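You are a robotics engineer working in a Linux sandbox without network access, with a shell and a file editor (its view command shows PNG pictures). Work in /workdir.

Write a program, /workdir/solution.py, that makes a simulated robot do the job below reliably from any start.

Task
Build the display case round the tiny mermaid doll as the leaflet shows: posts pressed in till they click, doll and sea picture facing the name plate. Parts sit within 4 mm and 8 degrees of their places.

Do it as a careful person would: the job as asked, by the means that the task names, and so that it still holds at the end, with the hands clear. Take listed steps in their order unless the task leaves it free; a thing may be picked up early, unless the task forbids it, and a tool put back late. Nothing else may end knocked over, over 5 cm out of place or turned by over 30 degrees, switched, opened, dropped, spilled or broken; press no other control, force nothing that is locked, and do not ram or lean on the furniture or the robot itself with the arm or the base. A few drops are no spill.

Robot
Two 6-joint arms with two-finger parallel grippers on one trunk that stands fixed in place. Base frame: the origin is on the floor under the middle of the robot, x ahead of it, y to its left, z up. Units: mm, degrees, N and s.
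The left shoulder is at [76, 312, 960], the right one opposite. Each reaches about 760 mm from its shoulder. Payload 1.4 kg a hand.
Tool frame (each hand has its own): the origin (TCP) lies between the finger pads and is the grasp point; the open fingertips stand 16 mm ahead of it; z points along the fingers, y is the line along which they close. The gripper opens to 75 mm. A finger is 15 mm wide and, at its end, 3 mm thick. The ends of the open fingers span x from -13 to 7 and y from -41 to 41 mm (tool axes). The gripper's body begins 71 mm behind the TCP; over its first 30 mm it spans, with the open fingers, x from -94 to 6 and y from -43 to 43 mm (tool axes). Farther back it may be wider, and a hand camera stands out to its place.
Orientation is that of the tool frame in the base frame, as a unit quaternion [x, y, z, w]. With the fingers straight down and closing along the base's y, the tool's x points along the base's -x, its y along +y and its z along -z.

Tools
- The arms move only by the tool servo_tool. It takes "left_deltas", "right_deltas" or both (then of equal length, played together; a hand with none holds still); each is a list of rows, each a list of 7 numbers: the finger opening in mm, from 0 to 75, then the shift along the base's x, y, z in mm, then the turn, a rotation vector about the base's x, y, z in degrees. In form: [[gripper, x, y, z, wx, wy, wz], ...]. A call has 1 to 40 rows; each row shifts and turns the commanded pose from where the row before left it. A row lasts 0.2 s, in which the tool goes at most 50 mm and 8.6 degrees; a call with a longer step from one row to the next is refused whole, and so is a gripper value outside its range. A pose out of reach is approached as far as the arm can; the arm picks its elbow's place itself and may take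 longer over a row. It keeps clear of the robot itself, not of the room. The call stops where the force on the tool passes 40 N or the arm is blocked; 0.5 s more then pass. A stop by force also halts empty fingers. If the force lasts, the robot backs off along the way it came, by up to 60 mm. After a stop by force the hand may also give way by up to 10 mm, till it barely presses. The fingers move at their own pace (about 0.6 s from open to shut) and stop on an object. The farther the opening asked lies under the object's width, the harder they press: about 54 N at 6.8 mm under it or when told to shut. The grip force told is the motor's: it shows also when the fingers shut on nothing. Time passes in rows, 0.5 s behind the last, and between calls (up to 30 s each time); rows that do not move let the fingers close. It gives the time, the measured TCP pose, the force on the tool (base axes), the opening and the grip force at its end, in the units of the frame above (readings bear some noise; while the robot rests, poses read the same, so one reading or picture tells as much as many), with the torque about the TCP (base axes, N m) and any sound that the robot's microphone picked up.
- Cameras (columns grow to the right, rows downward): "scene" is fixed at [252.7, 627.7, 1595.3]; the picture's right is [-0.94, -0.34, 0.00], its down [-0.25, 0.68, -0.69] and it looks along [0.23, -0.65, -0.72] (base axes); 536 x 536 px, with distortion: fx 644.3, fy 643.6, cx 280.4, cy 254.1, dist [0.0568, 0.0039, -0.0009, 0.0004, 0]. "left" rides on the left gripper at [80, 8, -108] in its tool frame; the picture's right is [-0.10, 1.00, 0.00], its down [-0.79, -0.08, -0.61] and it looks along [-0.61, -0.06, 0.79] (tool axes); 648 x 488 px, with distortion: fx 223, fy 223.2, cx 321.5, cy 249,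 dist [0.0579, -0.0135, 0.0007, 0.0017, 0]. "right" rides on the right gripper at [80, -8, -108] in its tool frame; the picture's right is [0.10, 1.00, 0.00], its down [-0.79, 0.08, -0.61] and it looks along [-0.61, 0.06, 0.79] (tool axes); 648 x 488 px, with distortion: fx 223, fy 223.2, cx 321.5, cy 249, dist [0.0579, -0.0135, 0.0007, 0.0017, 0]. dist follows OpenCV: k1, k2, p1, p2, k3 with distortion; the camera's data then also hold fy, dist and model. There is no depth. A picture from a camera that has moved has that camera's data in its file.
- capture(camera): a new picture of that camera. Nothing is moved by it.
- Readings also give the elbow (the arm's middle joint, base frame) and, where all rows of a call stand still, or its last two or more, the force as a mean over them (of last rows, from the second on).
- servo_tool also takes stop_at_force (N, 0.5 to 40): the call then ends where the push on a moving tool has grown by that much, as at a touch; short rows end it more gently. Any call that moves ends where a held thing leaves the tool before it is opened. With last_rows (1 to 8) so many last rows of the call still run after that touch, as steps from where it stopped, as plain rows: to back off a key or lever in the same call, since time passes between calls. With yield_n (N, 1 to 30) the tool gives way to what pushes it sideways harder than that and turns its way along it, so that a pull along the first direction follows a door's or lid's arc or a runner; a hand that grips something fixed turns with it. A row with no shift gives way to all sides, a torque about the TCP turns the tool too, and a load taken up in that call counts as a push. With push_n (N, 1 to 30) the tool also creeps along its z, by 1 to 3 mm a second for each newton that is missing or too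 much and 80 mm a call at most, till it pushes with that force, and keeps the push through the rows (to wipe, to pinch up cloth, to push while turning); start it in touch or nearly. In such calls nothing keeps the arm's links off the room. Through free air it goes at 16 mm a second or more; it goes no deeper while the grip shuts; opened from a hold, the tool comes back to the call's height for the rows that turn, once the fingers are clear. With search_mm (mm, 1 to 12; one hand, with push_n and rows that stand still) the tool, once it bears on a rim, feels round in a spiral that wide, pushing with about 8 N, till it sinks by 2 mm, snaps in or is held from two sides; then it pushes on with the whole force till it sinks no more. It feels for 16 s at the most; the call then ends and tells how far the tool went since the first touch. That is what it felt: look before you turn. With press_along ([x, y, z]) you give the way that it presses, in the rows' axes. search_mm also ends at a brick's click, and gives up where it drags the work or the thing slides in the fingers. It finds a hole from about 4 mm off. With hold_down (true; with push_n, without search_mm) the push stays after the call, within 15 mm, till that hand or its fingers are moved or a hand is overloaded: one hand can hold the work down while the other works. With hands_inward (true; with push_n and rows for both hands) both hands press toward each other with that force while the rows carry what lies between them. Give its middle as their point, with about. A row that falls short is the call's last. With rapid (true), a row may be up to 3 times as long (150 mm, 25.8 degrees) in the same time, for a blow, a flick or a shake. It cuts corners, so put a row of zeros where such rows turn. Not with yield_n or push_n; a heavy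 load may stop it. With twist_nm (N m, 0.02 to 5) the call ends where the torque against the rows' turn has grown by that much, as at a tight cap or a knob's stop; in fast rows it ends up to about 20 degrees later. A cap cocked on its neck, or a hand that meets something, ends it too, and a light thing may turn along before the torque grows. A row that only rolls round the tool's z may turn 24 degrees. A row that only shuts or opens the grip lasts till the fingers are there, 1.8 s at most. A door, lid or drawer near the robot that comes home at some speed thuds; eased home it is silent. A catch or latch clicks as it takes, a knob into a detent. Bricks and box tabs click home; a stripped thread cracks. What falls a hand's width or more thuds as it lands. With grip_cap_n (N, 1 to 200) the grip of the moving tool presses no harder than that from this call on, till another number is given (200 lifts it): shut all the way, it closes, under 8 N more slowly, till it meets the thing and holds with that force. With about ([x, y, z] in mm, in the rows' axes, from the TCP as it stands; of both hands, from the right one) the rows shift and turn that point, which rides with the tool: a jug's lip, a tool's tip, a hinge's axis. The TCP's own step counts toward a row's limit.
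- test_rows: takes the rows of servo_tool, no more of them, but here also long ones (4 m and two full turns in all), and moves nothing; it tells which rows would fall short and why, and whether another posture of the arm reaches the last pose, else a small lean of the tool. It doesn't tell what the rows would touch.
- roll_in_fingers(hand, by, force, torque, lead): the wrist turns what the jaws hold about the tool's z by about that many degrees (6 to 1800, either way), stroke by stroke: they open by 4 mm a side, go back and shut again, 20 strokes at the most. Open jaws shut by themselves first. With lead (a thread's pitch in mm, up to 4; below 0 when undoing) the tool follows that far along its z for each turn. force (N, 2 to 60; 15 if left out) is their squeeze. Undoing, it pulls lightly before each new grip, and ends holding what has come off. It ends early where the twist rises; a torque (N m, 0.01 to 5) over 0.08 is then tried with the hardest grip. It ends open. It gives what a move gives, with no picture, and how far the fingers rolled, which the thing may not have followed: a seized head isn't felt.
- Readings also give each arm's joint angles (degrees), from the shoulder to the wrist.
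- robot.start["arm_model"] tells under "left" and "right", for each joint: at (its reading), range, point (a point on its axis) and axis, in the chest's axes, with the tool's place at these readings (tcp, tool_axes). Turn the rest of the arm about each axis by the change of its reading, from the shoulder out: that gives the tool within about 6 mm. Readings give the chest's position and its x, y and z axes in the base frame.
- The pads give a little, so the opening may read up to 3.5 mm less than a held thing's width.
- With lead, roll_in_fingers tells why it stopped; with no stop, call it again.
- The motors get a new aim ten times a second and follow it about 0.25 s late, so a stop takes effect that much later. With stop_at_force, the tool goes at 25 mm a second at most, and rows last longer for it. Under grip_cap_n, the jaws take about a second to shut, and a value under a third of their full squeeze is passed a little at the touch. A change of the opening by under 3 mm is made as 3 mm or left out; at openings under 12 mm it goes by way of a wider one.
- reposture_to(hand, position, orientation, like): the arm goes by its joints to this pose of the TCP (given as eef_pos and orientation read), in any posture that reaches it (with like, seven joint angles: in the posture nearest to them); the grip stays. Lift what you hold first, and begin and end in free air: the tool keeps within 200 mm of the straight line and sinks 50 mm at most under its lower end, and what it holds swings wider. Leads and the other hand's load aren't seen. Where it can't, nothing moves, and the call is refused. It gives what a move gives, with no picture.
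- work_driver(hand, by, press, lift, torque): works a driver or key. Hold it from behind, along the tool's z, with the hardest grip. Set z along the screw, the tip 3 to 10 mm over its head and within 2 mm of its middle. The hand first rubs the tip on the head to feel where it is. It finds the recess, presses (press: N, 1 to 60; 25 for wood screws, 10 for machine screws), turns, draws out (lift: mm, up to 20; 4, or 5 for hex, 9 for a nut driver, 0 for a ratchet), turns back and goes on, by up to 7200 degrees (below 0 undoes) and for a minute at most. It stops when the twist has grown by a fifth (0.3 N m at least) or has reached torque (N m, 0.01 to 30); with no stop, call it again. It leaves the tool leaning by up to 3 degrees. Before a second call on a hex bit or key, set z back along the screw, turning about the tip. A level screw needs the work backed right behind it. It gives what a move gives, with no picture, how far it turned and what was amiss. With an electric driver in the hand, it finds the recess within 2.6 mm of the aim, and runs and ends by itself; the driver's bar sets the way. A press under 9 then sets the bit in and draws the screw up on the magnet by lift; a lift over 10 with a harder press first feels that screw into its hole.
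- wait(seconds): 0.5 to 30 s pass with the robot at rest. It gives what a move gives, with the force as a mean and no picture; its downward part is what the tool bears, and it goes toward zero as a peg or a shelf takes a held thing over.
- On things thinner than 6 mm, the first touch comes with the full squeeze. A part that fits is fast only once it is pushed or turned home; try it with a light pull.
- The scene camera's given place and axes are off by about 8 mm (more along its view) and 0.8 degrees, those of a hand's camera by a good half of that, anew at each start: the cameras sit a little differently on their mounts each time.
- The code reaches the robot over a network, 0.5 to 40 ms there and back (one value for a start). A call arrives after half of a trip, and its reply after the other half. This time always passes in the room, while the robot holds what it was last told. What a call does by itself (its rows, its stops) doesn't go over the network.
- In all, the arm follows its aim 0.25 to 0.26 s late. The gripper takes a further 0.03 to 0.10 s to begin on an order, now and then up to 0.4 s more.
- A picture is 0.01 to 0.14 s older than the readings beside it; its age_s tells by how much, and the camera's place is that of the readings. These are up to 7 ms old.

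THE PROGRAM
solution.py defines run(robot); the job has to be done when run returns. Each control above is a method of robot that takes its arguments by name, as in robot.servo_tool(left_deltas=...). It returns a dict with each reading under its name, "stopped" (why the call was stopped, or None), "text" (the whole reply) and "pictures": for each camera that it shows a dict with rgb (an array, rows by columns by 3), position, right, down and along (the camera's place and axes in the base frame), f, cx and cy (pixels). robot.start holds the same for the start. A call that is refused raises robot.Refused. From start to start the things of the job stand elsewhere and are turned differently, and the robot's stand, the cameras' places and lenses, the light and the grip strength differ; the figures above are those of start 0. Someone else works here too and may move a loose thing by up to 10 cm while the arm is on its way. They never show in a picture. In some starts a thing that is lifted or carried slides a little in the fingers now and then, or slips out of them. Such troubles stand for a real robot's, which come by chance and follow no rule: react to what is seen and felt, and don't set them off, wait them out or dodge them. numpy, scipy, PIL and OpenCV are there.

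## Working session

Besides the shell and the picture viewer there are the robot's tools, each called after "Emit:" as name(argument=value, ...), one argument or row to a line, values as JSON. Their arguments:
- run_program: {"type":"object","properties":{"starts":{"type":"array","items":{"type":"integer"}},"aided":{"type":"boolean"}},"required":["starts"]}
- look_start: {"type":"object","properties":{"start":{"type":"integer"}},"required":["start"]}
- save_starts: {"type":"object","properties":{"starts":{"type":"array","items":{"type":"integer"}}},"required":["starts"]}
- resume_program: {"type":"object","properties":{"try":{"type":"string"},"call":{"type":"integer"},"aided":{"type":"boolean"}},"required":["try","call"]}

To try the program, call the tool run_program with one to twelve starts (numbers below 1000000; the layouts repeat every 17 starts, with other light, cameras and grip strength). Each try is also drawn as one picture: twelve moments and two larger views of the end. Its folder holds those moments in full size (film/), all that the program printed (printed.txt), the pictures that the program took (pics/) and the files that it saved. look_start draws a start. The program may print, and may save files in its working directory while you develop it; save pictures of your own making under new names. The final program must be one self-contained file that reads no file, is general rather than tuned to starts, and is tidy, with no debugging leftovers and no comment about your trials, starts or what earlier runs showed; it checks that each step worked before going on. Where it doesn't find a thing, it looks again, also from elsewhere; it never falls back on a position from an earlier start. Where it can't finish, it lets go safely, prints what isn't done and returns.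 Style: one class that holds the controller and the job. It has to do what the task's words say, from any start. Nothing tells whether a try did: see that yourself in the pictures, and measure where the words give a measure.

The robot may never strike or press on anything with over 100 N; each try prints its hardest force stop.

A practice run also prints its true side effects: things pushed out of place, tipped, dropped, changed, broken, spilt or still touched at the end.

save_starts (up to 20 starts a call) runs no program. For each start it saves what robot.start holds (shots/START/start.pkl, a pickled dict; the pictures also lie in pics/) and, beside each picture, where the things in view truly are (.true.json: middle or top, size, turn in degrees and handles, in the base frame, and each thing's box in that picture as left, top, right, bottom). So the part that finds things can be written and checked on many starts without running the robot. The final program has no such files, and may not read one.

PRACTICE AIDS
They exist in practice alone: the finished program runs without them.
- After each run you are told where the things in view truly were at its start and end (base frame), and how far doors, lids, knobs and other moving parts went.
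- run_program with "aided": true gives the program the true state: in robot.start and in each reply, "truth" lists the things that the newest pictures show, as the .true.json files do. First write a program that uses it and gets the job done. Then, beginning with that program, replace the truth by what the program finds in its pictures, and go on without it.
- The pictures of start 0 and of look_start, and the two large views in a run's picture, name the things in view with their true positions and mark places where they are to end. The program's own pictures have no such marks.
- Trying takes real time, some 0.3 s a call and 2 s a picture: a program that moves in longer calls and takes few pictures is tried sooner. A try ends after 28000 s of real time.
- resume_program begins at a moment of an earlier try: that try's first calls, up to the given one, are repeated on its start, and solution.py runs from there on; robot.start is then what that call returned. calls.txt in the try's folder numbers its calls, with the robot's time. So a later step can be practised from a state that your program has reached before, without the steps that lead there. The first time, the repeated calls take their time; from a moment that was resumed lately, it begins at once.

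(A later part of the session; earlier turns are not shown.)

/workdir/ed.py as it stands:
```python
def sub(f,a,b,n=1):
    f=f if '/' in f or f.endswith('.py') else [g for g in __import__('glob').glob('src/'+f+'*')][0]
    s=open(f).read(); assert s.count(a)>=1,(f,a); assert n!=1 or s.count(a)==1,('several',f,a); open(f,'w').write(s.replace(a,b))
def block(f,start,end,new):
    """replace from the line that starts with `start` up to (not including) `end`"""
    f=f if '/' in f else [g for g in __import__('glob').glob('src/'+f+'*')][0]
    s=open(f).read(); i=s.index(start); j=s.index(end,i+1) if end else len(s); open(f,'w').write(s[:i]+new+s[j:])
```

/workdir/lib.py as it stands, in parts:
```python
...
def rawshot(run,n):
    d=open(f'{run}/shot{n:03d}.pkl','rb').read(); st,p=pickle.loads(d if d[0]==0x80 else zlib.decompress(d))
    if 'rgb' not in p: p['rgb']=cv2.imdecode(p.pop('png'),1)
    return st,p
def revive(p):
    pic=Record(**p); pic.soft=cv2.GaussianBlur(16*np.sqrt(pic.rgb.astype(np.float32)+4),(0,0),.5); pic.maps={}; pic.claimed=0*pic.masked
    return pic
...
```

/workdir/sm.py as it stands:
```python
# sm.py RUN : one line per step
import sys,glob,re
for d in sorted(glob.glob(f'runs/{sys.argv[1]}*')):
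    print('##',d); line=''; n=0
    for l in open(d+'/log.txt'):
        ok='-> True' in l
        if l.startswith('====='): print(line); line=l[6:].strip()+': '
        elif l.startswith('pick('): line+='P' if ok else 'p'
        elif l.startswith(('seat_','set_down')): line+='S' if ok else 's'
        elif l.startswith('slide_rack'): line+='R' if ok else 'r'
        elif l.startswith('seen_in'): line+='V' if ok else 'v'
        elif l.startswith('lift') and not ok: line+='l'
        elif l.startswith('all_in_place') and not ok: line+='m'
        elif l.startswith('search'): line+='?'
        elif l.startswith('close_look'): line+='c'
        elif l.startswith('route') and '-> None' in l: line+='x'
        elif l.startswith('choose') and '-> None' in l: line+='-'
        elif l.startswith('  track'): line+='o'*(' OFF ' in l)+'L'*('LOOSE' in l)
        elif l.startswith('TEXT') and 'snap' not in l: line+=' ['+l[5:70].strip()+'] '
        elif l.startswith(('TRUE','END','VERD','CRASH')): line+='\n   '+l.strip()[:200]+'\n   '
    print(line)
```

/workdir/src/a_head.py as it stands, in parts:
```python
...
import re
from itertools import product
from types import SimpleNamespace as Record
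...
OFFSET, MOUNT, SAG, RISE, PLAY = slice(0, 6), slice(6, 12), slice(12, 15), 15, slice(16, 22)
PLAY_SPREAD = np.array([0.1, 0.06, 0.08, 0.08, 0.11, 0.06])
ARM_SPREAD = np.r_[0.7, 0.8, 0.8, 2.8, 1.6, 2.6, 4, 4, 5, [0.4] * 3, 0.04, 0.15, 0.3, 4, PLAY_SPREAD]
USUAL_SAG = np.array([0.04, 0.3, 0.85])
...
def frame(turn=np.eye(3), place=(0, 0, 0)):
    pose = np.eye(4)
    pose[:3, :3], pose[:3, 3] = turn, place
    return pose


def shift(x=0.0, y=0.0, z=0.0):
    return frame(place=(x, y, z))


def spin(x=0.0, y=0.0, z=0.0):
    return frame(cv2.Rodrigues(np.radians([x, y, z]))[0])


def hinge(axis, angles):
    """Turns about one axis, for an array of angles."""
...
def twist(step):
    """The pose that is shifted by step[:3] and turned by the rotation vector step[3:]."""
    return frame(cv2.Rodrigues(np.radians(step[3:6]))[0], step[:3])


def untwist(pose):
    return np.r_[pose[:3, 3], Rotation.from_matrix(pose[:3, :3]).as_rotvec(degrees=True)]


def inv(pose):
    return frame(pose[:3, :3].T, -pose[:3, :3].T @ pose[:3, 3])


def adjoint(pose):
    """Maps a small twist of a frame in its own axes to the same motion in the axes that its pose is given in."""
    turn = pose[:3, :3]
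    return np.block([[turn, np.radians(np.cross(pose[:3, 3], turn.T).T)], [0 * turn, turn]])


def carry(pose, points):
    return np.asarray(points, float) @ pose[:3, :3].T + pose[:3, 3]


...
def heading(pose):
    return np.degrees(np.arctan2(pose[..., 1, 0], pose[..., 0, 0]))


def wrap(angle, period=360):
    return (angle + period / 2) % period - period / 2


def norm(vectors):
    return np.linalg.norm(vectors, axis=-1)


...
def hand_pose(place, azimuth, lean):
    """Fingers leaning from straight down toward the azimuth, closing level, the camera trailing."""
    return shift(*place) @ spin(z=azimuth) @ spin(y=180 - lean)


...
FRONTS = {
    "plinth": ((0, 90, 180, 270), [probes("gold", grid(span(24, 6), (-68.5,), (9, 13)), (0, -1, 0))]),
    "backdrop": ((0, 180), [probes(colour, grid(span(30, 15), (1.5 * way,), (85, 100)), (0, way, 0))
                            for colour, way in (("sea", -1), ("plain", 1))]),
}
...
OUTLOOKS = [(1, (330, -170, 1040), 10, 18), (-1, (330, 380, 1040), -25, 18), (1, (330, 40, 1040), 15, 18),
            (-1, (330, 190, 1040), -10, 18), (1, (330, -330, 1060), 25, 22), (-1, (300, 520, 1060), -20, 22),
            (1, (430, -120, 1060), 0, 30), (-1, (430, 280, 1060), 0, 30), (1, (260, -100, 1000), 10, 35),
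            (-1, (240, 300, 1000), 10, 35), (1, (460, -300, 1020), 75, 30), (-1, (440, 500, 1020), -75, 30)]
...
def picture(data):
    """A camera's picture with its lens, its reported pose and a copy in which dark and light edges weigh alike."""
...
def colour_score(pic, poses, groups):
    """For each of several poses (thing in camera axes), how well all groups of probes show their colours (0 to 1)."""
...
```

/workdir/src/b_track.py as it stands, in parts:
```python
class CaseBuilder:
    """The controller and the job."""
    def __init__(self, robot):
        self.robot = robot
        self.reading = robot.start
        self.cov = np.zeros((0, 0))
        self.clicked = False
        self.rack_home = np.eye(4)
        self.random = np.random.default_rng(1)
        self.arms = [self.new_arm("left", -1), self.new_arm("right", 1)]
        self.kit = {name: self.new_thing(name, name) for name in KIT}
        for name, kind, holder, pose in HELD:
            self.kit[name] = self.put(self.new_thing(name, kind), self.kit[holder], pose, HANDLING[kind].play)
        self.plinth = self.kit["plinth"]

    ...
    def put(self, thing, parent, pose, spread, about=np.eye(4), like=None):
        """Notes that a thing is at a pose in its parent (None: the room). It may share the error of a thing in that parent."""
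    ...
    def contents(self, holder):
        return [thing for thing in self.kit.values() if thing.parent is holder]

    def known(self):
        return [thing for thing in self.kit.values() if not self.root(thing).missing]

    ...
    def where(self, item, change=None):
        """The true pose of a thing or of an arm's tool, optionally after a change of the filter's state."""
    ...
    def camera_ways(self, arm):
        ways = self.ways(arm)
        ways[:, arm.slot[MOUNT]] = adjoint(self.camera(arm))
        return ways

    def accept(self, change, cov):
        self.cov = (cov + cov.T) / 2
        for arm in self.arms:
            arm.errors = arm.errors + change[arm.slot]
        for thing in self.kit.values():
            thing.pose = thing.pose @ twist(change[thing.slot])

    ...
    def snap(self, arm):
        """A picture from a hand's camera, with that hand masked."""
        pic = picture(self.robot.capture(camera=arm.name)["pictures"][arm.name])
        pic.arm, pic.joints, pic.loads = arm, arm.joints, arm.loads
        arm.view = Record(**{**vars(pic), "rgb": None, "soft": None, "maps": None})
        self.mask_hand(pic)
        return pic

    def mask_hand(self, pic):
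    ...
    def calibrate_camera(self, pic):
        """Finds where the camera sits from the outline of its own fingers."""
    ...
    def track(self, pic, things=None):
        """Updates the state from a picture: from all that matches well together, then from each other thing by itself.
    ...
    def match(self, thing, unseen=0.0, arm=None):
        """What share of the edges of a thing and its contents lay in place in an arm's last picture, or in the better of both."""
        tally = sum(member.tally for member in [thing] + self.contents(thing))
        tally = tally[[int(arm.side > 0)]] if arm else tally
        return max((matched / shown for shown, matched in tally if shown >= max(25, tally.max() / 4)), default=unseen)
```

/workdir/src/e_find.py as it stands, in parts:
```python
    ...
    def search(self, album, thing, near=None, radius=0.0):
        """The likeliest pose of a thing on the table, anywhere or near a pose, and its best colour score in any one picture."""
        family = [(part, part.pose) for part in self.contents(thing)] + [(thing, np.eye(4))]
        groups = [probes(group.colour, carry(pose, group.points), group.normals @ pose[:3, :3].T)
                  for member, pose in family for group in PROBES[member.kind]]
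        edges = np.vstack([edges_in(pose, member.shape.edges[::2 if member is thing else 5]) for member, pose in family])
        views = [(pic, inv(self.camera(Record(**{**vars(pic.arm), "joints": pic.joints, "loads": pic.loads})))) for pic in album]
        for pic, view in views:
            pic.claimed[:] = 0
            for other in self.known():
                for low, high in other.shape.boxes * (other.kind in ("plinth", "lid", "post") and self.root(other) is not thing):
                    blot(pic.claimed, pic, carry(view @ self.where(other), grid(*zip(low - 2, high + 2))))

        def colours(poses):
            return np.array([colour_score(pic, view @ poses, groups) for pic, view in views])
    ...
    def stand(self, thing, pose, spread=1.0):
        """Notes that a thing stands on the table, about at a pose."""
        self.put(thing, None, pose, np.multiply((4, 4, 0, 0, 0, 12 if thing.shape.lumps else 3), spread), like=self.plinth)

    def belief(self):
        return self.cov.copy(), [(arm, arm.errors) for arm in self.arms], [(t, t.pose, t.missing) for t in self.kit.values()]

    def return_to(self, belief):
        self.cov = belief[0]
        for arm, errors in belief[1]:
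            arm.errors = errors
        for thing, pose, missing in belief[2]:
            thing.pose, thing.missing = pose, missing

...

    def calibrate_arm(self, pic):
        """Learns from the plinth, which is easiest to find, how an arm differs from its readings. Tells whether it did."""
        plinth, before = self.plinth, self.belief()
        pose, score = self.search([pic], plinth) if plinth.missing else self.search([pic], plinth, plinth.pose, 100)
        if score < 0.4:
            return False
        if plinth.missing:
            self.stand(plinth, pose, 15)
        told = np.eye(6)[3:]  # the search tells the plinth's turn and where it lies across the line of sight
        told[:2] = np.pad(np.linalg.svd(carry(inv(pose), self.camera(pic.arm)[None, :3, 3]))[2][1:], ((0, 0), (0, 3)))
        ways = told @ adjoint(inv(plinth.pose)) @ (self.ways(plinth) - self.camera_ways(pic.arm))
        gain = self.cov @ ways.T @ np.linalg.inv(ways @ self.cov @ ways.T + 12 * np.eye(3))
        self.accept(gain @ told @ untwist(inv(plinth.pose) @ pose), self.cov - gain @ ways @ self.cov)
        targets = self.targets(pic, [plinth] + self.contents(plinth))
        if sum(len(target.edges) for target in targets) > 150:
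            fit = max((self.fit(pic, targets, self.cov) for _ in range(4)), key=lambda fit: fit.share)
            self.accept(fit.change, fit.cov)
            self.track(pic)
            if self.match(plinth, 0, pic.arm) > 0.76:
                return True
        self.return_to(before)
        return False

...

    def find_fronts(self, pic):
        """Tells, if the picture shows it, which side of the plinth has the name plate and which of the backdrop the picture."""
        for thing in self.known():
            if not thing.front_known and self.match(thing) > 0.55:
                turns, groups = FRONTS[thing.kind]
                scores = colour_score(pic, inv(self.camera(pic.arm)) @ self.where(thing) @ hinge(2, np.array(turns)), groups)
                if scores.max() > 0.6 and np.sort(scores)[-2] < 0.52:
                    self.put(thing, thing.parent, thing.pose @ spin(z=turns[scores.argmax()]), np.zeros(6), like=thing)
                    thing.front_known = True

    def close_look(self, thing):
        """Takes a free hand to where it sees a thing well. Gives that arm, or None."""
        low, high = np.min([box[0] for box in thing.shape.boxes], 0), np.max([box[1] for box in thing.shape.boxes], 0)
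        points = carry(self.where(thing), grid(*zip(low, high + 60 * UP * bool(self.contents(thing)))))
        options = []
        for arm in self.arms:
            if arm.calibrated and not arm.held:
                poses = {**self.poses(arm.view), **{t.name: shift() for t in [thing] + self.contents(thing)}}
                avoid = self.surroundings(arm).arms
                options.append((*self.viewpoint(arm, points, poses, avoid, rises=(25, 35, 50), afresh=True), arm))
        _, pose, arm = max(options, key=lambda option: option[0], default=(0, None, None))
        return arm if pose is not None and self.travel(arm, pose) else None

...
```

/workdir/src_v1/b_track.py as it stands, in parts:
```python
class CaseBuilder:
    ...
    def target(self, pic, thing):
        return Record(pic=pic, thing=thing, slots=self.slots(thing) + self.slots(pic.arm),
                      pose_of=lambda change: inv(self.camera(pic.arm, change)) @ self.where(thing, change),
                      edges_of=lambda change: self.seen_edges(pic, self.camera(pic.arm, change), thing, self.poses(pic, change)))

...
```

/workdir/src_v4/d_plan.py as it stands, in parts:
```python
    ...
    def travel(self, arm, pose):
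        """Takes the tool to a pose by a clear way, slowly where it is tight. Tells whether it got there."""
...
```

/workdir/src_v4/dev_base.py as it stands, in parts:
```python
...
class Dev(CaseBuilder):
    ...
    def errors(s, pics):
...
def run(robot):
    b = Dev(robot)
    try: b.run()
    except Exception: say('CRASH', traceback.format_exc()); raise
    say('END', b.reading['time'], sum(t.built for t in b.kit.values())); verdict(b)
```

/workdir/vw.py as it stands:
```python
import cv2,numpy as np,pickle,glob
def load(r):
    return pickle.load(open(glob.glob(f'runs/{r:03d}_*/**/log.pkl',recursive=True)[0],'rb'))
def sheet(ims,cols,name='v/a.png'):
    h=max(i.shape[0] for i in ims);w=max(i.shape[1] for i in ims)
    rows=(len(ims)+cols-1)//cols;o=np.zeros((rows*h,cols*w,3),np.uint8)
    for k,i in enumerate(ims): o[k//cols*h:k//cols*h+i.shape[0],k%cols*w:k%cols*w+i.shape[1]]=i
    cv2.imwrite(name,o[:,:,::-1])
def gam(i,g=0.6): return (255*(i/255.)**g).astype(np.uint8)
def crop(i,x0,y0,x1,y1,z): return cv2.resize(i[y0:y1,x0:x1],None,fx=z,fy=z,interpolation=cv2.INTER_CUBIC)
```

View /workdir/v/a.png

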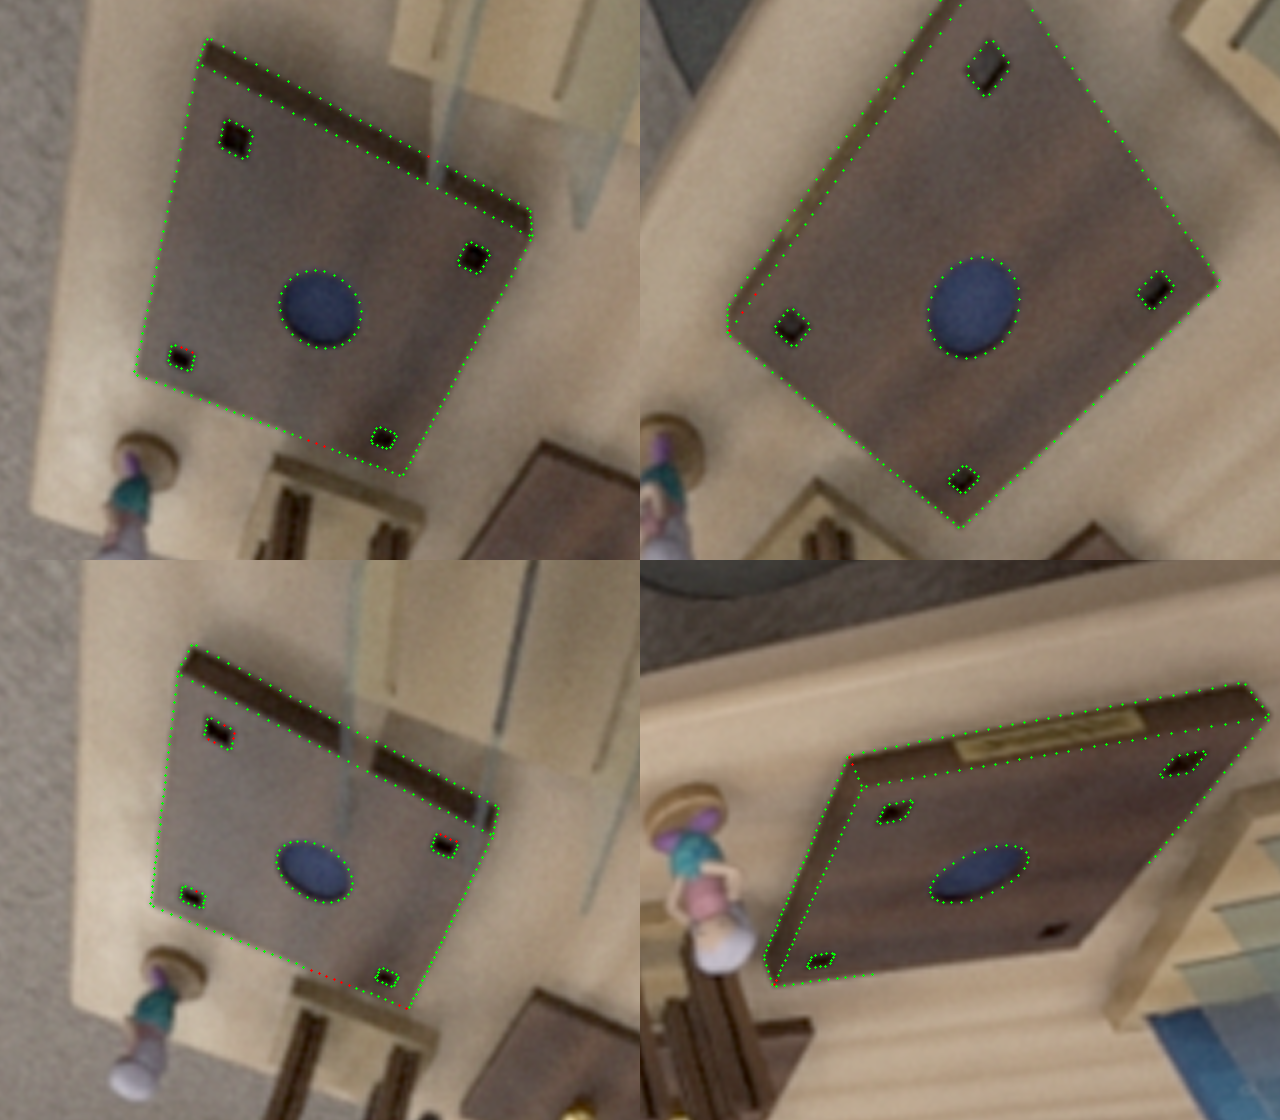

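```bash
cd /workdir && cat > e.py <<'E'
from ed import *
sub('a_head','ARM_SPREAD = np.r_[0.7, 0.8, 0.8, 2.8, 1.6, 2.6, 4,','ARM_SPREAD = np.r_[0.8, 1.0, 0.9, 2.8, 1.6, 3.0, 4,')
sub('a_head','from itertools import product','from itertools import cycle, product')
block('e_find','    def calibrate_arm','    def find_fronts','''    def sight_plinth(self, pic):
        """The plinth's pose in the camera's axes, found without trust in the arm's readings; None if it doesn't show well."""
        plinth, before, camera = self.plinth, self.belief(), self.camera(pic.arm)
        pose, score = self.search([pic], plinth)
        self.stand(plinth, pose)
        line_of_sight = frame(np.linalg.svd(carry(inv(pose), camera[None, :3, 3]))[2].T)
        seen = None
        for shrink in (1, 0.3):
            doubt, targets = self.doubt(plinth, shrink * np.array([20, 3, 3, 4, 4, 4]), line_of_sight), self.targets(pic, [plinth] + self.contents(plinth))
            if score > 0.35 and sum(len(target.edges) for target in targets) > 150:
                fit = max((self.fit(pic, targets, doubt) for _ in range(4)), key=lambda fit: fit.share)
                plinth.pose = plinth.pose @ twist(fit.change[plinth.slot])
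                seen = inv(camera) @ plinth.pose if fit.share > 0.76 else None
        if seen is None:
            self.return_to(before)
            return None
        self.find_front(pic, plinth)
        plinth.pose = shift(*pose[:3, 3]) @ spin(z=heading(plinth.pose))
        return seen

    def calibrate_arms(self):
        """Learns how the arms differ from their readings by looking at the plinth from several places. Gives the pictures."""
        plinth, album, sightings = self.plinth, [], []
        for pic in self.outlooks():
            album.append(pic)
            seen = self.sight_plinth(pic)
            if seen is not None:
                sightings.append((pic, seen))
            fewest = min(sum(pic.arm is arm for pic, _ in sightings) for arm in self.arms)
            if fewest >= 2 and len(sightings) >= 5:
                break
        if not fewest:
            raise RuntimeError("I can't make out the plinth")
        self.put(plinth, None, plinth.pose, (100, 100, 0, 0, 0, 30))
        prior, total = self.cov, np.zeros(len(self.cov))
        noise = np.diag(np.tile(np.square([1.2, 1.2, 1.2, 0.35, 0.35, 0.25]), len(sightings)))
        for _ in range(5):
            ways = np.vstack([adjoint(inv(plinth.pose)) @ (self.ways(plinth) - self.camera_ways(self.taker(pic))) for pic, _ in sightings])
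            poses = [inv(plinth.pose) @ self.camera(self.taker(pic)) @ seen for pic, seen in sightings]
            misses = np.concatenate([untwist(pose @ spin(z=wrap(heading(pose), 90) - heading(pose))) for pose in poses])
            gain = prior @ ways.T @ np.linalg.inv(ways @ prior @ ways.T + noise)
            change = gain @ (misses + ways @ total) - total
            self.accept(change, prior - gain @ ways @ prior)
            total += change
        return album

    def taker(self, pic):
        """The arm as it stood when it took a picture."""
        return Record(**{**vars(pic.arm), "joints": pic.joints, "loads": pic.loads})

    def outlooks(self):
        """Takes the free hands to one outlook after another, once round, and gives their pictures."""
        for _, (side, place, azimuth, lean) in zip(OUTLOOKS, self.next_outlooks):
            arm = self.arms[side > 0]
            if not arm.held and self.travel(arm, hand_pose(place + self.random.uniform(-15, 15, 3), azimuth, lean)):
                yield self.snap(arm)

    def study(self, pic):
        """Learns from a picture, also which way things face."""
        for thing in self.kit.values():
            thing.tally[:] = 0
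        self.track(pic)
        for thing in self.known():
            if self.match(thing) > 0.55:
                self.find_front(pic, thing)
        return pic

''')
block('e_find','    def find_fronts','    def close_look','''    def find_front(self, pic, thing):
        """Tells, if the picture shows it, which side of the plinth has the name plate or which of the backdrop the picture."""
        if not thing.front_known:
            turns, groups = FRONTS[thing.kind]
            scores = colour_score(pic, inv(self.camera(pic.arm)) @ self.where(thing) @ hinge(2, np.array(turns)), groups)
            if scores.max() > 0.6 and np.sort(scores)[-2] < 0.52:
                self.put(thing, thing.parent, thing.pose @ spin(z=turns[scores.argmax()]), np.zeros(6), like=thing)
                thing.front_known = True

''')
sub('e_find','''inv(self.camera(Record(**{**vars(pic.arm), "joints": pic.joints, "loads": pic.loads})))''','inv(self.camera(self.taker(pic)))')
sub('b_track','''        self.random = np''','''        self.next_outlooks = cycle(OUTLOOKS)
        self.random = np''')
E
python3 e.py
cat > t22.py <<'E'
from lib import *
from multiprocessing import Pool
# calibration from the saved survey pictures
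ST=pickle.load(open('shots/0/start.pkl','rb'))
def one(run):
    b=CaseBuilder(Record(start=ST)); out=[run[5:]]; T=[]; b.random=np.random.default_rng(int(os.environ.get('SEED',1)))
    for a in b.arms:
        sl=a.slot[:6]
        if os.environ.get('COR'): b.cov[np.ix_(sl,sl)]=COR@COR.T
    def load(n):
        st,p=rawshot(run,n); pic=revive(p)
        T.extend(t for t in pic.truth or [] if 'plinth' in t['name'])
        for a,oa in zip(b.arms,st['arms']): a.joints,a.loads,a.width,a.trail,a.mount=oa.joints,oa.loads,oa.width,getattr(oa,'trail',np.zeros(6)),oa.mount
        pic.arm=b.arms[pic.arm.side>0]; pic.joints,pic.loads=pic.arm.joints,pic.arm.loads; b.mask_hand(pic); pic.n=n
        return pic
    for n in (1,2): b.calibrate_camera(load(n))
    b.outlooks=lambda:(load(n) for n in range(3,9))
    f=b.sight_plinth
    def g(pic):
        r=f(pic); out.append(f"{pic.arm.name[0]}{pic.n}{'*' if r is not None else ' '}"); return r
    b.sight_plinth=g
    try: al=b.calibrate_arms()
    except RuntimeError as e: return ' '.join(out)+str(e),99
    e=np.r_[b.plinth.pose[:2,3]-T[0]['centre'][:2],wrap(heading(b.plinth.pose)-T[0]['yaw'],360 if b.plinth.front_known else 90)]
    s=' '.join(out).ljust(38)+' err '+str(e.round())+' '+' '.join(str(a.errors[:6].round(1)) for a in b.arms)+'F'*b.plinth.front_known
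    for n in range(3,9):
        pic=load(n)
        for a in b.arms:
            sl=a.slot[PLAY]; a.errors[PLAY]=0; b.cov[sl]=0; b.cov[:,sl]=0; b.cov[sl,sl]=PLAY_SPREAD**2
        b.study(pic); s+=f' {100*b.match(b.plinth):.0f}'
    return s,norm(e[:2])
COR=np.diag([.4,.55,.55,2.8,1.6,2.8]); COR[0,4]=.4*1.6; COR[1,3]=.35*2.8; COR[2,3]=-.3*2.8
runs=[r for r in sorted(glob.glob('runs/017_start*')+glob.glob('runs/02[23]_start*')) if os.path.exists(r+'/shot008.pkl')]
with Pool(2) as p:
    E=[]
    for o,e in p.imap(one,runs): print(o,flush=True); E.append(e)
print('mean err',np.mean(E),np.max(E))
E
export OMP_NUM_THREADS=1 OPENBLAS_NUM_THREADS=1; time python3 t22.py; COR=1 python3 t22.py | cut -c1-62
```

```text
017_start104 l3* r4* r5* r6* l7*       err [-6.  8.  2.] [-0.4 -0.  -0.   2.   2.3 -0.1] [ 0.8  0.3 -1.  -0.4  0.4 -1.4]F 98 96 99 93 100 100
017_start105 l3* r4* r5* r6* l7*       err [-0. -1. -0.] [-0.3  0.2 -0.8  1.1 -0.1 -0.8] [-0.7 -0.2 -0.5  0.9 -0.8  1.8]F 98 97 87 97 95 94
017_start106 l3* r4* r5* r6* l7*       err [ 0. -4. -0.] [ 0.5 -0.2 -0.4 -0.6  0.2 -2.3] [-1.6  0.8 -0.7  1.9 -1.6 -6.1]F 97 92 99 87 95 98
017_start107 l3  r4* r5* r6* l7* l8    err [-11.  -2.  -0.] [ 0.1 -1.5 -0.4  1.4 -2.1  1.9] [-1.3  0.2 -0.6  4.4 -0.5 -1.3]F 52 90 98 84 83 74
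017_start109 l3* r4* r5* r6* l7*       err [-7.  2.  1.] [-0.6  0.  -0.3  2.7  1.2  2. ] [ 0.6 -0.3 -0.3  0.9  0.3 -0.2]F 96 90 99 81 100 96
017_start110 l3* r4* r5* r6* l7*       err [1. 5. 1.] [-0.7  0.4 -0.4  1.6  0.5 -0.9] [ 0.4 -0.3 -0.4 -1.   0.3 -2.5]F 98 85 97 83 99 97
017_start111 l3* r4* r5* r6* l7*       err [-8. 10.  2.] [-1.   0.1 -0.1  2.6  2.   1.1] [ 0.7 -0.2 -1.2 -1.5 -1.6 -0.1]F 97 98 99 98 99 99
017_start113 l3* r4* r5* r6* l7*       err [ 8. -1. -0.] [ 0.7 -0.7 -0.5 -2.1  2.2  0.3] [-0.1  0.2 -0.6 -1.   1.4  0.8]F 97 90 92 78 100 96
017_start114 l3* r4* r5* r6* l7*       err [ 1. -5.  0.] [-0.1  0.2 -0.8  0.5  0.5  1.4] [ 0.2 -0.3 -0.6  0.4  1.7 -3.6]F 93 97 100 96 93 90
017_start115 l3* r4* r5  r6* l7* l8*   err [ 0. -0.  1.] [-0.5  0.1 -0.5  1.6  0.1  1.2] [ 1.2 -0.7 -0.3 -0.9  1.6 -4.6]F 95 99 89 99 95 93
017_start117 l3* r4* r5* r6* l7*       err [2. 1. 1.] [-1.   0.2 -0.5  0.3 -0.3  4.1] [-0.6 -0.2 -0.7  0.2 -1.5 -2.5]F 98 90 99 83 99 95
017_start118 l3* r4* r5* r6* l7*       err [-10.  11.   3.] [-1.6 -0.  -0.1  3.1  1.   3.5] [ 2.2 -0.3 -1.1 -3.7 -0.2 -6.3]F 97 97 100 94 99 98
022_start18 r3* l4* r5* l6* r7  r8*    err [  7. -14.  -2.] [ 1.7 -0.7 -0.8 -3.4  0.3 -0.4] [-1.8  0.1 -0.7  2.4  1.6 -0.6]F 89 96 93 89 70 76
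022_start22 r3* l4* r5* l6* l7*        err [ -2. -13.  -1.] [ 0.3  0.1 -0.8 -0.6 -2.5  1.2] [-2.4  0.  -0.4  4.1 -0.5 -2.1]F 90 88 96 94 91 52
022_start25 r3* l4* r5* l6* r7*        err [3. 4. 1.] [-0.7  0.9 -0.8  1.6  0.4 -1.3] [ 0.  -0.5  0.8 -1.7  0.2 -2.4]F 85 93 91 88 82 84
022_start38 r3* l4* r5* l6* r7  r8     err [ 1. -8. -1.] [ 0.6  0.6 -1.2 -0.5  0.  -2.6] [-1.5  0.1 -0.4  2.  -1.  -5.1]F 91 80 97 81 74 0
023_start24 r3* l4* r5* l6* r7  l8     err [-6.  4.  1.] [-0.5  0.2 -0.1  2.6  1.6  2.3] [ 0.5 -0.2 -0.4  0.6  0.3 -0.3] 85 99 97 100 75 0
023_start26 r3* l4* r5* l6* l7  l8     err [-11.  13.   2.] [-1.6 -0.3  0.   2.9  1.9  0.7] [ 1.3 -0.1 -1.1 -1.5 -1.3  0.6]F 98 99 90 99 100 0
023_start28 r3* l4* r5* l6* r7  r8*    err [ 8. -1. -1.] [ 0.7 -0.4 -0.9 -1.7  2.7  0.2] [ 0.1  0.3 -0.8 -0.7  1.8  1.8]F 84 96 94 97 85 87
023_start29 r3* l4* r5* l6* r7*        err [ 2. -1.  1.] [-0.3  0.2 -0.6  0.4  0.9  2.4] [ 0.4 -0.   0.1 -0.3  1.8 -3.6]F 95 94 97 99 90 78
023_start30 r3* l4* r5* l6* r7*        err [ 7. -0.  1.] [-0.4  0.5 -0.7  1.3  0.3  1.5] [ 0.7 -0.1 -1.  -1.2  1.5 -5.1]F 98 85 99 96 99 92
023_start31 r3* l4* r5* l6* r7*        err [13. -3.  0.] [-0.   0.1 -1.  -2.3  0.2  0.4] [-0.5  0.  -0.9 -2.  -0.1 -4.3]F 92 97 93 89 81 87
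023_start32 r3* l4* r5* l6* r7*        err [4. 1. 0.] [-0.8  0.6 -0.8  0.4 -0.2  3.3] [-0.8 -0.3 -0.7  0.3 -1.3 -1.6]F 90 96 96 95 77 63
023_start33 r3* l4* r5* l6* r7  l8*    err [-12.  12.   3.] [-2.1 -0.3  0.1  3.8  0.6  2.7] [ 2.  -0.4 -1.  -3.5 -0.7 -6.8]F 98 97 91 99 0 92
023_start34 r3* l4* r5* l6* r7  r8     err [ 4. -2. -0.] [-0.5  0.1 -0.5 -0.8 -0.3 -0.8] [-0.7  0.2 -0.8  0.5 -0.9 -1.3]F 92 95 94 97 70 75
023_start36 r3* l4* r5* l6* l7  l8     err [-8.  7.  2.] [-0.2 -0.1  0.   2.2  2.3  0.4] [ 0.5  0.2 -1.  -0.1 -0.6 -2.8]F 96 99 90 99 99 0
023_start37 r3* l4* r5* l6* r7  r8     err [-1.  1.  0.] [-0.7  0.2 -0.7  1.2 -0.1 -1. ] [-0.4 -0.2 -0.4  0.7 -1.1  1.6]F 98 94 100 94 73 97
mean err 7.9676415227035235 16.55835706239482
017_start104 l3* r4* r5* r6* l7*       err [-4.  4.  1.] [ 0.5
017_start105 l3* r4* r5* r6* l7*       err [ 0. -1.  0.] [-0.3
017_start106 l3* r4* r5* r6* l7*       err [-1. -3. -0.] [ 0.2
017_start107 l3  r4* r5* r6* l7* l8    err [-9.  1.  0.] [-0.8
017_start109 l3* r4* r5* r6* l7*       err [-6. -0.  0.] [-0. 
017_start110 l3* r4* r5* r6* l7*       err [1. 3. 1.] [-0.2  0
017_start111 l3* r4* r5* r6* l7*       err [-4.  5.  1.] [ 0.2
017_start113 l3* r4* r5* r6* l7*       err [ 6. -1. -0.] [ 0.9
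017_start114 l3* r4* r5* r6* l7*       err [ 0. -4.  0.] [-0. 
017_start115 l3* r4* r5  r6* l7* l8*   err [ 1. -1.  1.] [-0.2
017_start117 l3* r4* r5* r6* l7*       err [ 2. -1.  0.] [-0.7
017_start118 l3* r4* r5* r6* l7*       err [-6.  4.  2.] [-0.3
022_start18 r3* l4* r5* l6* r7  r8*    err [ 4. -7. -2.] [ 0.6
022_start22 r3* l4* r5* l6* l7*        err [-1. -6. -0.] [-0.6
022_start25 r3* l4* r5* l6* r7*        err [3. 2. 0.] [-0.3  0
022_start38 r3* l4* r5* l6* r7  r8     err [-0. -5. -1.] [ 0.2
023_start24 r3* l4* r5* l6* r7  l8     err [-5.  2.  1.] [ 0.2
023_start26 r3* l4* r5* l6* l7  l8     err [-6.  5.  1.] [-0.1
023_start28 r3* l4* r5* l6* r7  r8*    err [ 7. -1. -1.] [ 1. 
023_start29 r3* l4* r5* l6* r7*        err [ 1. -2.  0.] [ 0. 
023_start30 r3* l4* r5* l6* r7*        err [ 5. -2.  1.] [-0.1
023_start31 r3* l4* r5* l6* r7*        err [10. -3. -0.] [-0. 
023_start32 r3* l4* r5* l6* r7*        err [3. 0. 0.] [-0.6  0
023_start33 r3* l4* r5* l6* r7  l8*    err [-8.  4.  2.] [-0.6
023_start34 r3* l4* r5* l6* r7  r8     err [ 3. -2. -0.] [-0.4
023_start36 r3* l4* r5* l6* l7  l8     err [-6.  3.  1.] [ 0.6
023_start37 r3* l4* r5* l6* r7  r8     err [-0.  0.  0.] [-0.4
mean err 5.1494136908556625 10.614823525563072
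real	0m56.852s
user	1m47.766s
sys	0m1.087s
```

```bash
cd /workdir && python3 sm.py 023_start30; grep -n "=====" runs/023_start30/log.txt; awk '/===== sea backdrop/,/===== doll/' runs/023_start30/log.txt | grep -v '^route\|^viewp' | cut -c1-190 | sed -n '20,100p'
```

```text
## runs/023_start30
??L?c??c??c??c?
left back post 68.2: oLLLPSV
right back post 149.5: PLSV
sea backdrop 212.2: -PLRLPLsLLLLLssLLLsLLsLLLLLsLLLsooLLsLsLSV
doll 762.6: PSLV
left front post 835.4: oLLLoLPLoLooooooSooV
right front post 907.1: oLLPLSV
left pane 967.3: PsLSV
right pane 1090.3: PoL [left hand out of reach, approached as far as the arm can: row 20] oLL [left hand out of reach, approached as far as the arm can: row 5 (] sLLsLLssLLLLSV
front pane 1375.7: LPoLRPssLsLssssssLsssssLsLsLLssssLSPsssLLsssssLLssLssssssssssssLssLssLsLs [heard: thud] ooooopoooLoopooooopooooopooooopooooop
   END 3578.8 8
   
   VERDICT FAIL front pane[49.6 49.8 -0.5]y89t0 lid[  93.6  195.  -131.5]y0t0
   
56:===== left back post 68.2
120:===== right back post 149.5
187:===== sea backdrop 212.2
785:===== doll 762.6
863:===== left front post 835.4
931:===== right front post 907.1
998:===== left pane 967.3
1131:===== right pane 1090.3
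1437:===== front pane 1375.7
  track l44 plinth:57 lid:92 rack:57 post0:68 post1:24 post2:77 post3:54 pane1:76 pane2:48 backdrop:81 
  track r45 plinth:94 rack:91 post3:91 pane0:64 pane1:58 pane2:34 backdrop:56 
pick() -> True cpu1 astray [-9.5 28.3 -0.2  0.2 -0.  -4. ]
   #127 t=239.2 l n=6 p=[402.4 135.6 782.4] lag=[-19.   -1.6   1.2   0.3   3.6   0.5] F=[ 9.   0.2 -3.6] w=2.1
  track l46 plinth:66 lid:92 rack:66 post0:40 post1:29 post3:70 pane1:49 pane2:39 backdrop:74 
  track r47 plinth:89 rack:80 post3:86 pane0:42 pane1:41 pane2:39 backdrop:54 
   #130 t=242.3 l n=6 p=[387.8 133.3 783.5] lag=[-20.1  -2.5  -0.4   0.2   3.7   0.2] F=[ 7.3  0.4 -1.7] w=2.1
  track l48 plinth:74 lid:92 rack:76 post0:38 post1:40 post3:77 pane1:53 pane2:50 backdrop:79 
  track r49 plinth:91 rack:82 post3:94 pane0:35 pane1:43 pane2:22 backdrop:48 
   #133 t=244.8 l n=3 p=[388.4 134.  783.2] lag=[ 0.4 -1.2  1.4  0.  -0.1 -0.2] F=[-1.4 -0.3 -0.6] w=2.1
   #134 t=246.0 l n=1 p=[388.4 133.9 783.2] lag=[ 0.4 -1.   1.4  0.  -0.1 -0.2] F=[-0.1 -1.4 -0.3] w=20.1
   #135 t=249.6 l n=14 p=[387.3 134.3 894.1] lag=[ 4.5 -0.8 11.6 -0.3 -1.5  0.1] F=[-1.2  0.2 -4.1] w=20.1
  track l50 plinth:79 doll:87 lid:92 rack:65 block:95 post0:52 post1:83 post3:72 pane0:68 pane1:70 pane2:65 backdrop:76 LOOSE:pane 1[0 0 0 0 0 0] 
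  track r51 plinth:93 rack:74 post3:94 pane0:70 pane1:48 pane2:35 backdrop:54 
slide_rack([451.8  98.4 730. ]y-93) -> True cpu4 
arrange_rack((backdrop),[ 0. 50. 22.]y0) -> True cpu10 
choose((backdrop),plinth,[ 0. 50. 22.]y0) -> [backdrop left az-0 ln55 x0 z105 rooms [29. 10.] clear 9 worth -13.9] cpu1 
   #138 t=255.9 r n=13 p=[340.6 -65.7 969.3] lag=[-0.1  2.6 11.6  0.9 -1.5 -0.7] F=[ 1.5 -2.  -3.5] w=74.9
   #139 t=259.2 l n=12 p=[521.4  98.5 890.8] lag=[ 2.8 -0.2 -1.5 -1.   0.3 -0.1] F=[-10.1  -0.7  -0.8] w=20.1
  track l52 plinth:93 doll:76 lid:96 rack:75 block:78 post2:94 post3:90 pane0:41 pane1:38 pane2:60 backdrop:72 LOOSE:backdrop[0 0 0 0 0 0] 
  track r53 plinth:93 doll:79 lid:100 rack:88 block:89 post0:74 post1:91 post2:76 post3:82 pane0:71 pane1:54 pane2:50 backdrop:88 
all_in_place(backdrop) -> True cpu0 
   #142 t=262.6 l n=8 p=[524.6  98.9 841.3] lag=[ -4.9   0.7 -11.4  -0.7   1.1  -0.1] F=[ 1.  -0.4  2.4] w=20.1
  track l54 plinth:84 doll:60 lid:96 rack:71 block:76 post2:97 post3:92 pane0:37 pane1:49 pane2:58 backdrop:92 
   #144 t=264.3 l n=2 p=[517.8  99.4 835.7] lag=[-8.2 -2.5 -8.  -0.4  1.8 -0.7] F=[ 1.8 -0.4  1.4] w=20.1
   #145 t=265.4 l n=2 p=[518.7  99.2 836.8] lag=[ 8.2 -5.4 15.6 -1.2 -2.8 -0.8] F=[ 3.1  0.6 -3.2] w=20.1
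   #146 t=266.6 l n=2 p=[519.8  99.  836.9] lag=[ 9.  -5.6 17.7 -1.3 -3.  -0.7] F=[ 2.   0.2 -2.4] w=20.1
   #147 t=267.7 l n=2 p=[520.1  98.9 837. ] lag=[ 9.2 -5.8 19.7 -1.2 -2.5 -0.3] F=[-0.5  0.4 -2.9] w=20.1
   #148 t=268.8 l n=2 p=[522.6  98.3 839.3] lag=[ 5.1 -4.4 18.9 -1.1 -1.6 -0.1] F=[ 0.8  0.3 -4. ] w=20.1
   #149 t=270.0 l n=1 p=[520.6  98.2 841. ] lag=[ 6.9 -4.7 17.8 -0.9 -2.2 -0.2] F=[-1.4  0.6 -0.4] w=2.0
  track l55 plinth:83 doll:63 lid:97 rack:86 block:82 post3:93 pane0:38 pane1:48 pane2:62 backdrop:57 
  track r56 plinth:96 doll:69 lid:100 rack:88 block:85 post0:73 post1:95 post2:76 post3:80 pane0:79 pane1:60 pane2:55 backdrop:89 
pick() -> True cpu1 astray [-171.7    9.   -17.1    0.6    0.1    6. ]
   #152 t=275.0 l n=15 p=[ 519.9   99.2 1000.2] lag=[ 0.7 -2.  -5.2 -0.2  0.7  0. ] F=[-14.1   0.8  -5.6] w=2.0
  track l57 plinth:98 doll:71 lid:96 block:76 post2:68 post3:100 pane0:77 pane1:72 pane2:57 backdrop:99 
  track r58 plinth:94 doll:69 lid:100 rack:81 block:83 post0:75 post1:97 post2:79 post3:80 pane0:79 pane1:65 pane2:80 backdrop:91 
lift() -> True cpu0 astray [-171.5    8.6  142.5   -0.2    0.6    6.7]
   #155 t=279.1 l n=12 p=[490.4 -68.2 990.6] lag=[ 2.2 -3.1 -8.5  0.6  0.3  0.1] F=[ 1.8 -0.7  2.4] w=2.0
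  track l59 doll:77 lid:98 block:48 post0:76 post1:5 post2:64 backdrop:97 
  track r60 plinth:97 doll:75 lid:100 rack:90 block:78 post0:76 post1:92 post2:77 post3:84 pane0:85 pane1:79 pane2:85 backdrop:67 
all_in_place(plinth) -> True cpu0 
   #158 t=281.5 l n=4 p=[487.4 -65.3 978.3] lag=[ -1.6  -2.6 -11.5   1.    0.9  -0.2] F=[-0.7  1.7  1.8] w=2.0
   #159 t=282.6 l n=2 p=[488.3 -67.3 978.7] lag=[-0.7 -7.1 -5.9 -0.5 -0.  -1.2] F=[-5.5  2.8 -1.6] w=2.0
   #160 t=283.8 l n=2 p=[487.6 -68.5 978.5] lag=[-2.9 -5.5 -6.9 -0.2  0.6 -1. ] F=[-0.2  0.9  1.4] w=2.0
   #161 t=284.9 l n=2 p=[487.5 -68.5 978.5] lag=[-2.9 -4.9 -6.8 -0.2  0.7 -1. ] F=[-0.2  1.   0.7] w=2.0
   #162 t=286.1 l n=2 p=[487.3 -68.4 978. ] lag=[-3.  -4.5 -6.4 -0.1  0.8 -0.9] F=[-7.7  2.6 -0.8] w=2.0
   #163 t=287.2 l n=2 p=[487.2 -68.4 978.6] lag=[-4.  -3.1 14.7 -1.3 -1.  -0.8] F=[ 4.9 -2.1 -0.6] w=2.0
   #164 t=288.4 l n=2 p=[487.3 -68.4 978.6] lag=[-3.9 -2.7 14.5 -1.2 -1.  -0.8] F=[ 1.5 -0.1 -1. ] w=2.0
  track l61 doll:83 lid:98 block:79 post0:78 post1:10 post2:61 backdrop:95 
  track r62 plinth:100 lid:100 rack:90 block:84 post0:73 post1:92 post2:77 post3:80 pane0:85 pane1:74 pane2:86 backdrop:86 LOOSE:backdrop[1 1 1 0 0 0] 
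   #167 t=290.4 l n=2 p=[487.5 -65.2 977. ] lag=[-5.9 -3.5 -8.9  0.3  2.  -0.4] F=[-0.4  0.   0.8] w=2.0
   #168 t=291.6 l n=2 p=[487.7 -65.5 975.6] lag=[-1.2 -7.8 -0.5 -0.8  0.3 -0.6] F=[-6.9  5.2 -2.9] w=2.0
   #169 t=292.7 l n=2 p=[488.7 -69.6 975.9] lag=[-3.1 -6.8 -0.7 -0.7  0.9 -0.5] F=[ 6.2 -2.1  3.3] w=2.0
   #170 t=293.9 l n=2 p=[488.2 -69.3 975.3] lag=[-4.7  2.   9.5 -0.4  1.   0.4] F=[10.2 -4.9  1.9] w=2.0
   #171 t=295.0 l n=2 p=[485.8 -67.  970.5] lag=[-0.8  4.  12.4  0.2  0.2  1. ] F=[ 0.4 -1.1 -1.7] w=2.0
   #172 t=296.1 l n=2 p=[485.8 -66.8 971.8] lag=[ 0.   3.6 16.5 -0.2 -0.4  1. ] F=[-3.4  0.3 -5.1] w=2.0
  track l63 doll:80 lid:97 block:71 post0:75 post1:15 post2:72 backdrop:96 
  track r64 plinth:99 lid:99 rack:89 block:73 post0:75 post1:89 post2:77 post3:81 pane0:78 pane1:66 pane2:83 backdrop:88 
   #175 t=298.2 l n=2 p=[484.1 -64.5 979.1] lag=[ 0.4 -1.7 12.  -0.7 -1.8 -0.2] F=[-3.7  2.3 -3.5] w=2.0
   #176 t=299.3 l n=2 p=[485.3 -66.5 982.1] lag=[ 4.6 -4.7 -6.2 -0.2 -1.2 -0.4] F=[-10.4   6.1  -3.9] w=2.0
   #177 t=300.5 l n=2 p=[489.9 -69.2 984.3] lag=[  1.5  -2.2 -13.5   0.8   0.3  -0.5] F=[ 3.5 -1.3  2.5] w=2.0
   #178 t=301.7 l n=2 p=[488.5 -68.5 974.2] lag=[ -3.3   0.8 -16.3   1.5   1.7  -0.4] F=[0.2 0.1 2.4] w=2.0
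   #179 t=302.9 l n=2 p=[487.4 -68.3 974.3] lag=[-3.7  5.   6.6  0.6  0.8  0.6] F=[ 9.4 -5.3  2.2] w=2.0
   #180 t=304.0 l n=2 p=[488.  -67.6 974.3] lag=[-4.2  6.   7.4  0.7  1.   0.8] F=[12.9 -7.   3.4] w=2.0
  track l65 doll:80 lid:98 block:80 post0:77 post1:0 post2:63 backdrop:97 
  track r66 plinth:98 lid:100 rack:88 block:74 post0:76 post1:91 post2:78 post3:81 pane0:81 pane1:83 pane2:87 backdrop:75 
   #183 t=306.1 l n=2 p=[484.9 -64.8 973.4] lag=[-5.   1.3  9.2  0.2  0.3  0.3] F=[12.4 -5.4  3.6] w=2.0
   #184 t=307.2 l n=2 p=[485.4 -66.5 974.1] lag=[ 3.7 -3.6 -0.2 -0.2 -0.7  0.1] F=[-6.   3.6 -2. ] w=2.0
   #185 t=308.4 l n=2 p=[488.3 -68.2 975.7] lag=[ 3.3 -2.7  0.1 -0.1 -1.2 -0.3] F=[2.  0.4 0.5] w=2.0
   #186 t=309.5 l n=2 p=[487.1 -68.1 974.4] lag=[-0.5  3.8  7.8  0.4 -0.6  0.1] F=[12.8 -5.7  2.8] w=2.0
   #187 t=310.6 l n=2 p=[487.5 -67.2 974.8] lag=[-1.1  4.9 11.2  0.4 -0.7  0.3] F=[ 1.7 -2.3 -0.8] w=2.0
   #188 t=311.8 l n=2 p=[487.1 -66.8 974.4] lag=[-1.3  5.6 11.6  0.6 -0.8  0.5] F=[ 3.8 -2.9 -1.9] w=2.0
  track l67 doll:79 lid:97 block:76 post0:72 post1:5 post2:71 backdrop:99 
  track r68 plinth:100 lid:100 rack:87 block:83 post0:75 post1:92 post2:76 post3:79 pane0:81 pane1:80 pane2:83 backdrop:76 
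   #191 t=313.7 l n=2 p=[485.6 -64.5 973.2] lag=[-2.7  0.8 13.3 -0.  -1.1 -0.3] F=[ 5.3 -2.8 -0.4] w=2.0
   #192 t=314.9 l n=2 p=[490.6 -68.3 979.6] lag=[-0.5 -1.4 -7.5  0.4 -0.2 -0.1] F=[-12.7   5.5  -4.7] w=2.0
   #193 t=316.1 l n=2 p=[488.  -67.4 973.7] lag=[ -7.7   0.2 -12.6   0.9   2.7  -0.3] F=[ 8.  -1.7  5.7] w=2.0
   #194 t=317.6 l n=2 p=[487.6 -67.2 974.7] lag=[-8.4  0.8  1.6  0.2  1.5 -0.2] F=[10.6 -4.9  4.9] w=2.0
   #195 t=318.8 l n=2 p=[487.4 -67.1 973.3] lag=[ -7.3   0.8 -17.2   1.3   2.7  -0.6] F=[ 7.8 -2.9  6.9] w=2.0
   #196 t=320.0 l n=2 p=[487.2 -67.  972.7] lag=[ -7.4   1.1 -19.    1.5   2.9  -0.6] F=[-7.8  3.8  0.7] w=2.0
   #197 t=321.1 l n=2 p=[487.2 -67.  972.7] lag=[ -8.    1.1 -20.7   1.6   3.1  -0.6] F=[-1.6  0.6  4. ] w=2.0
```

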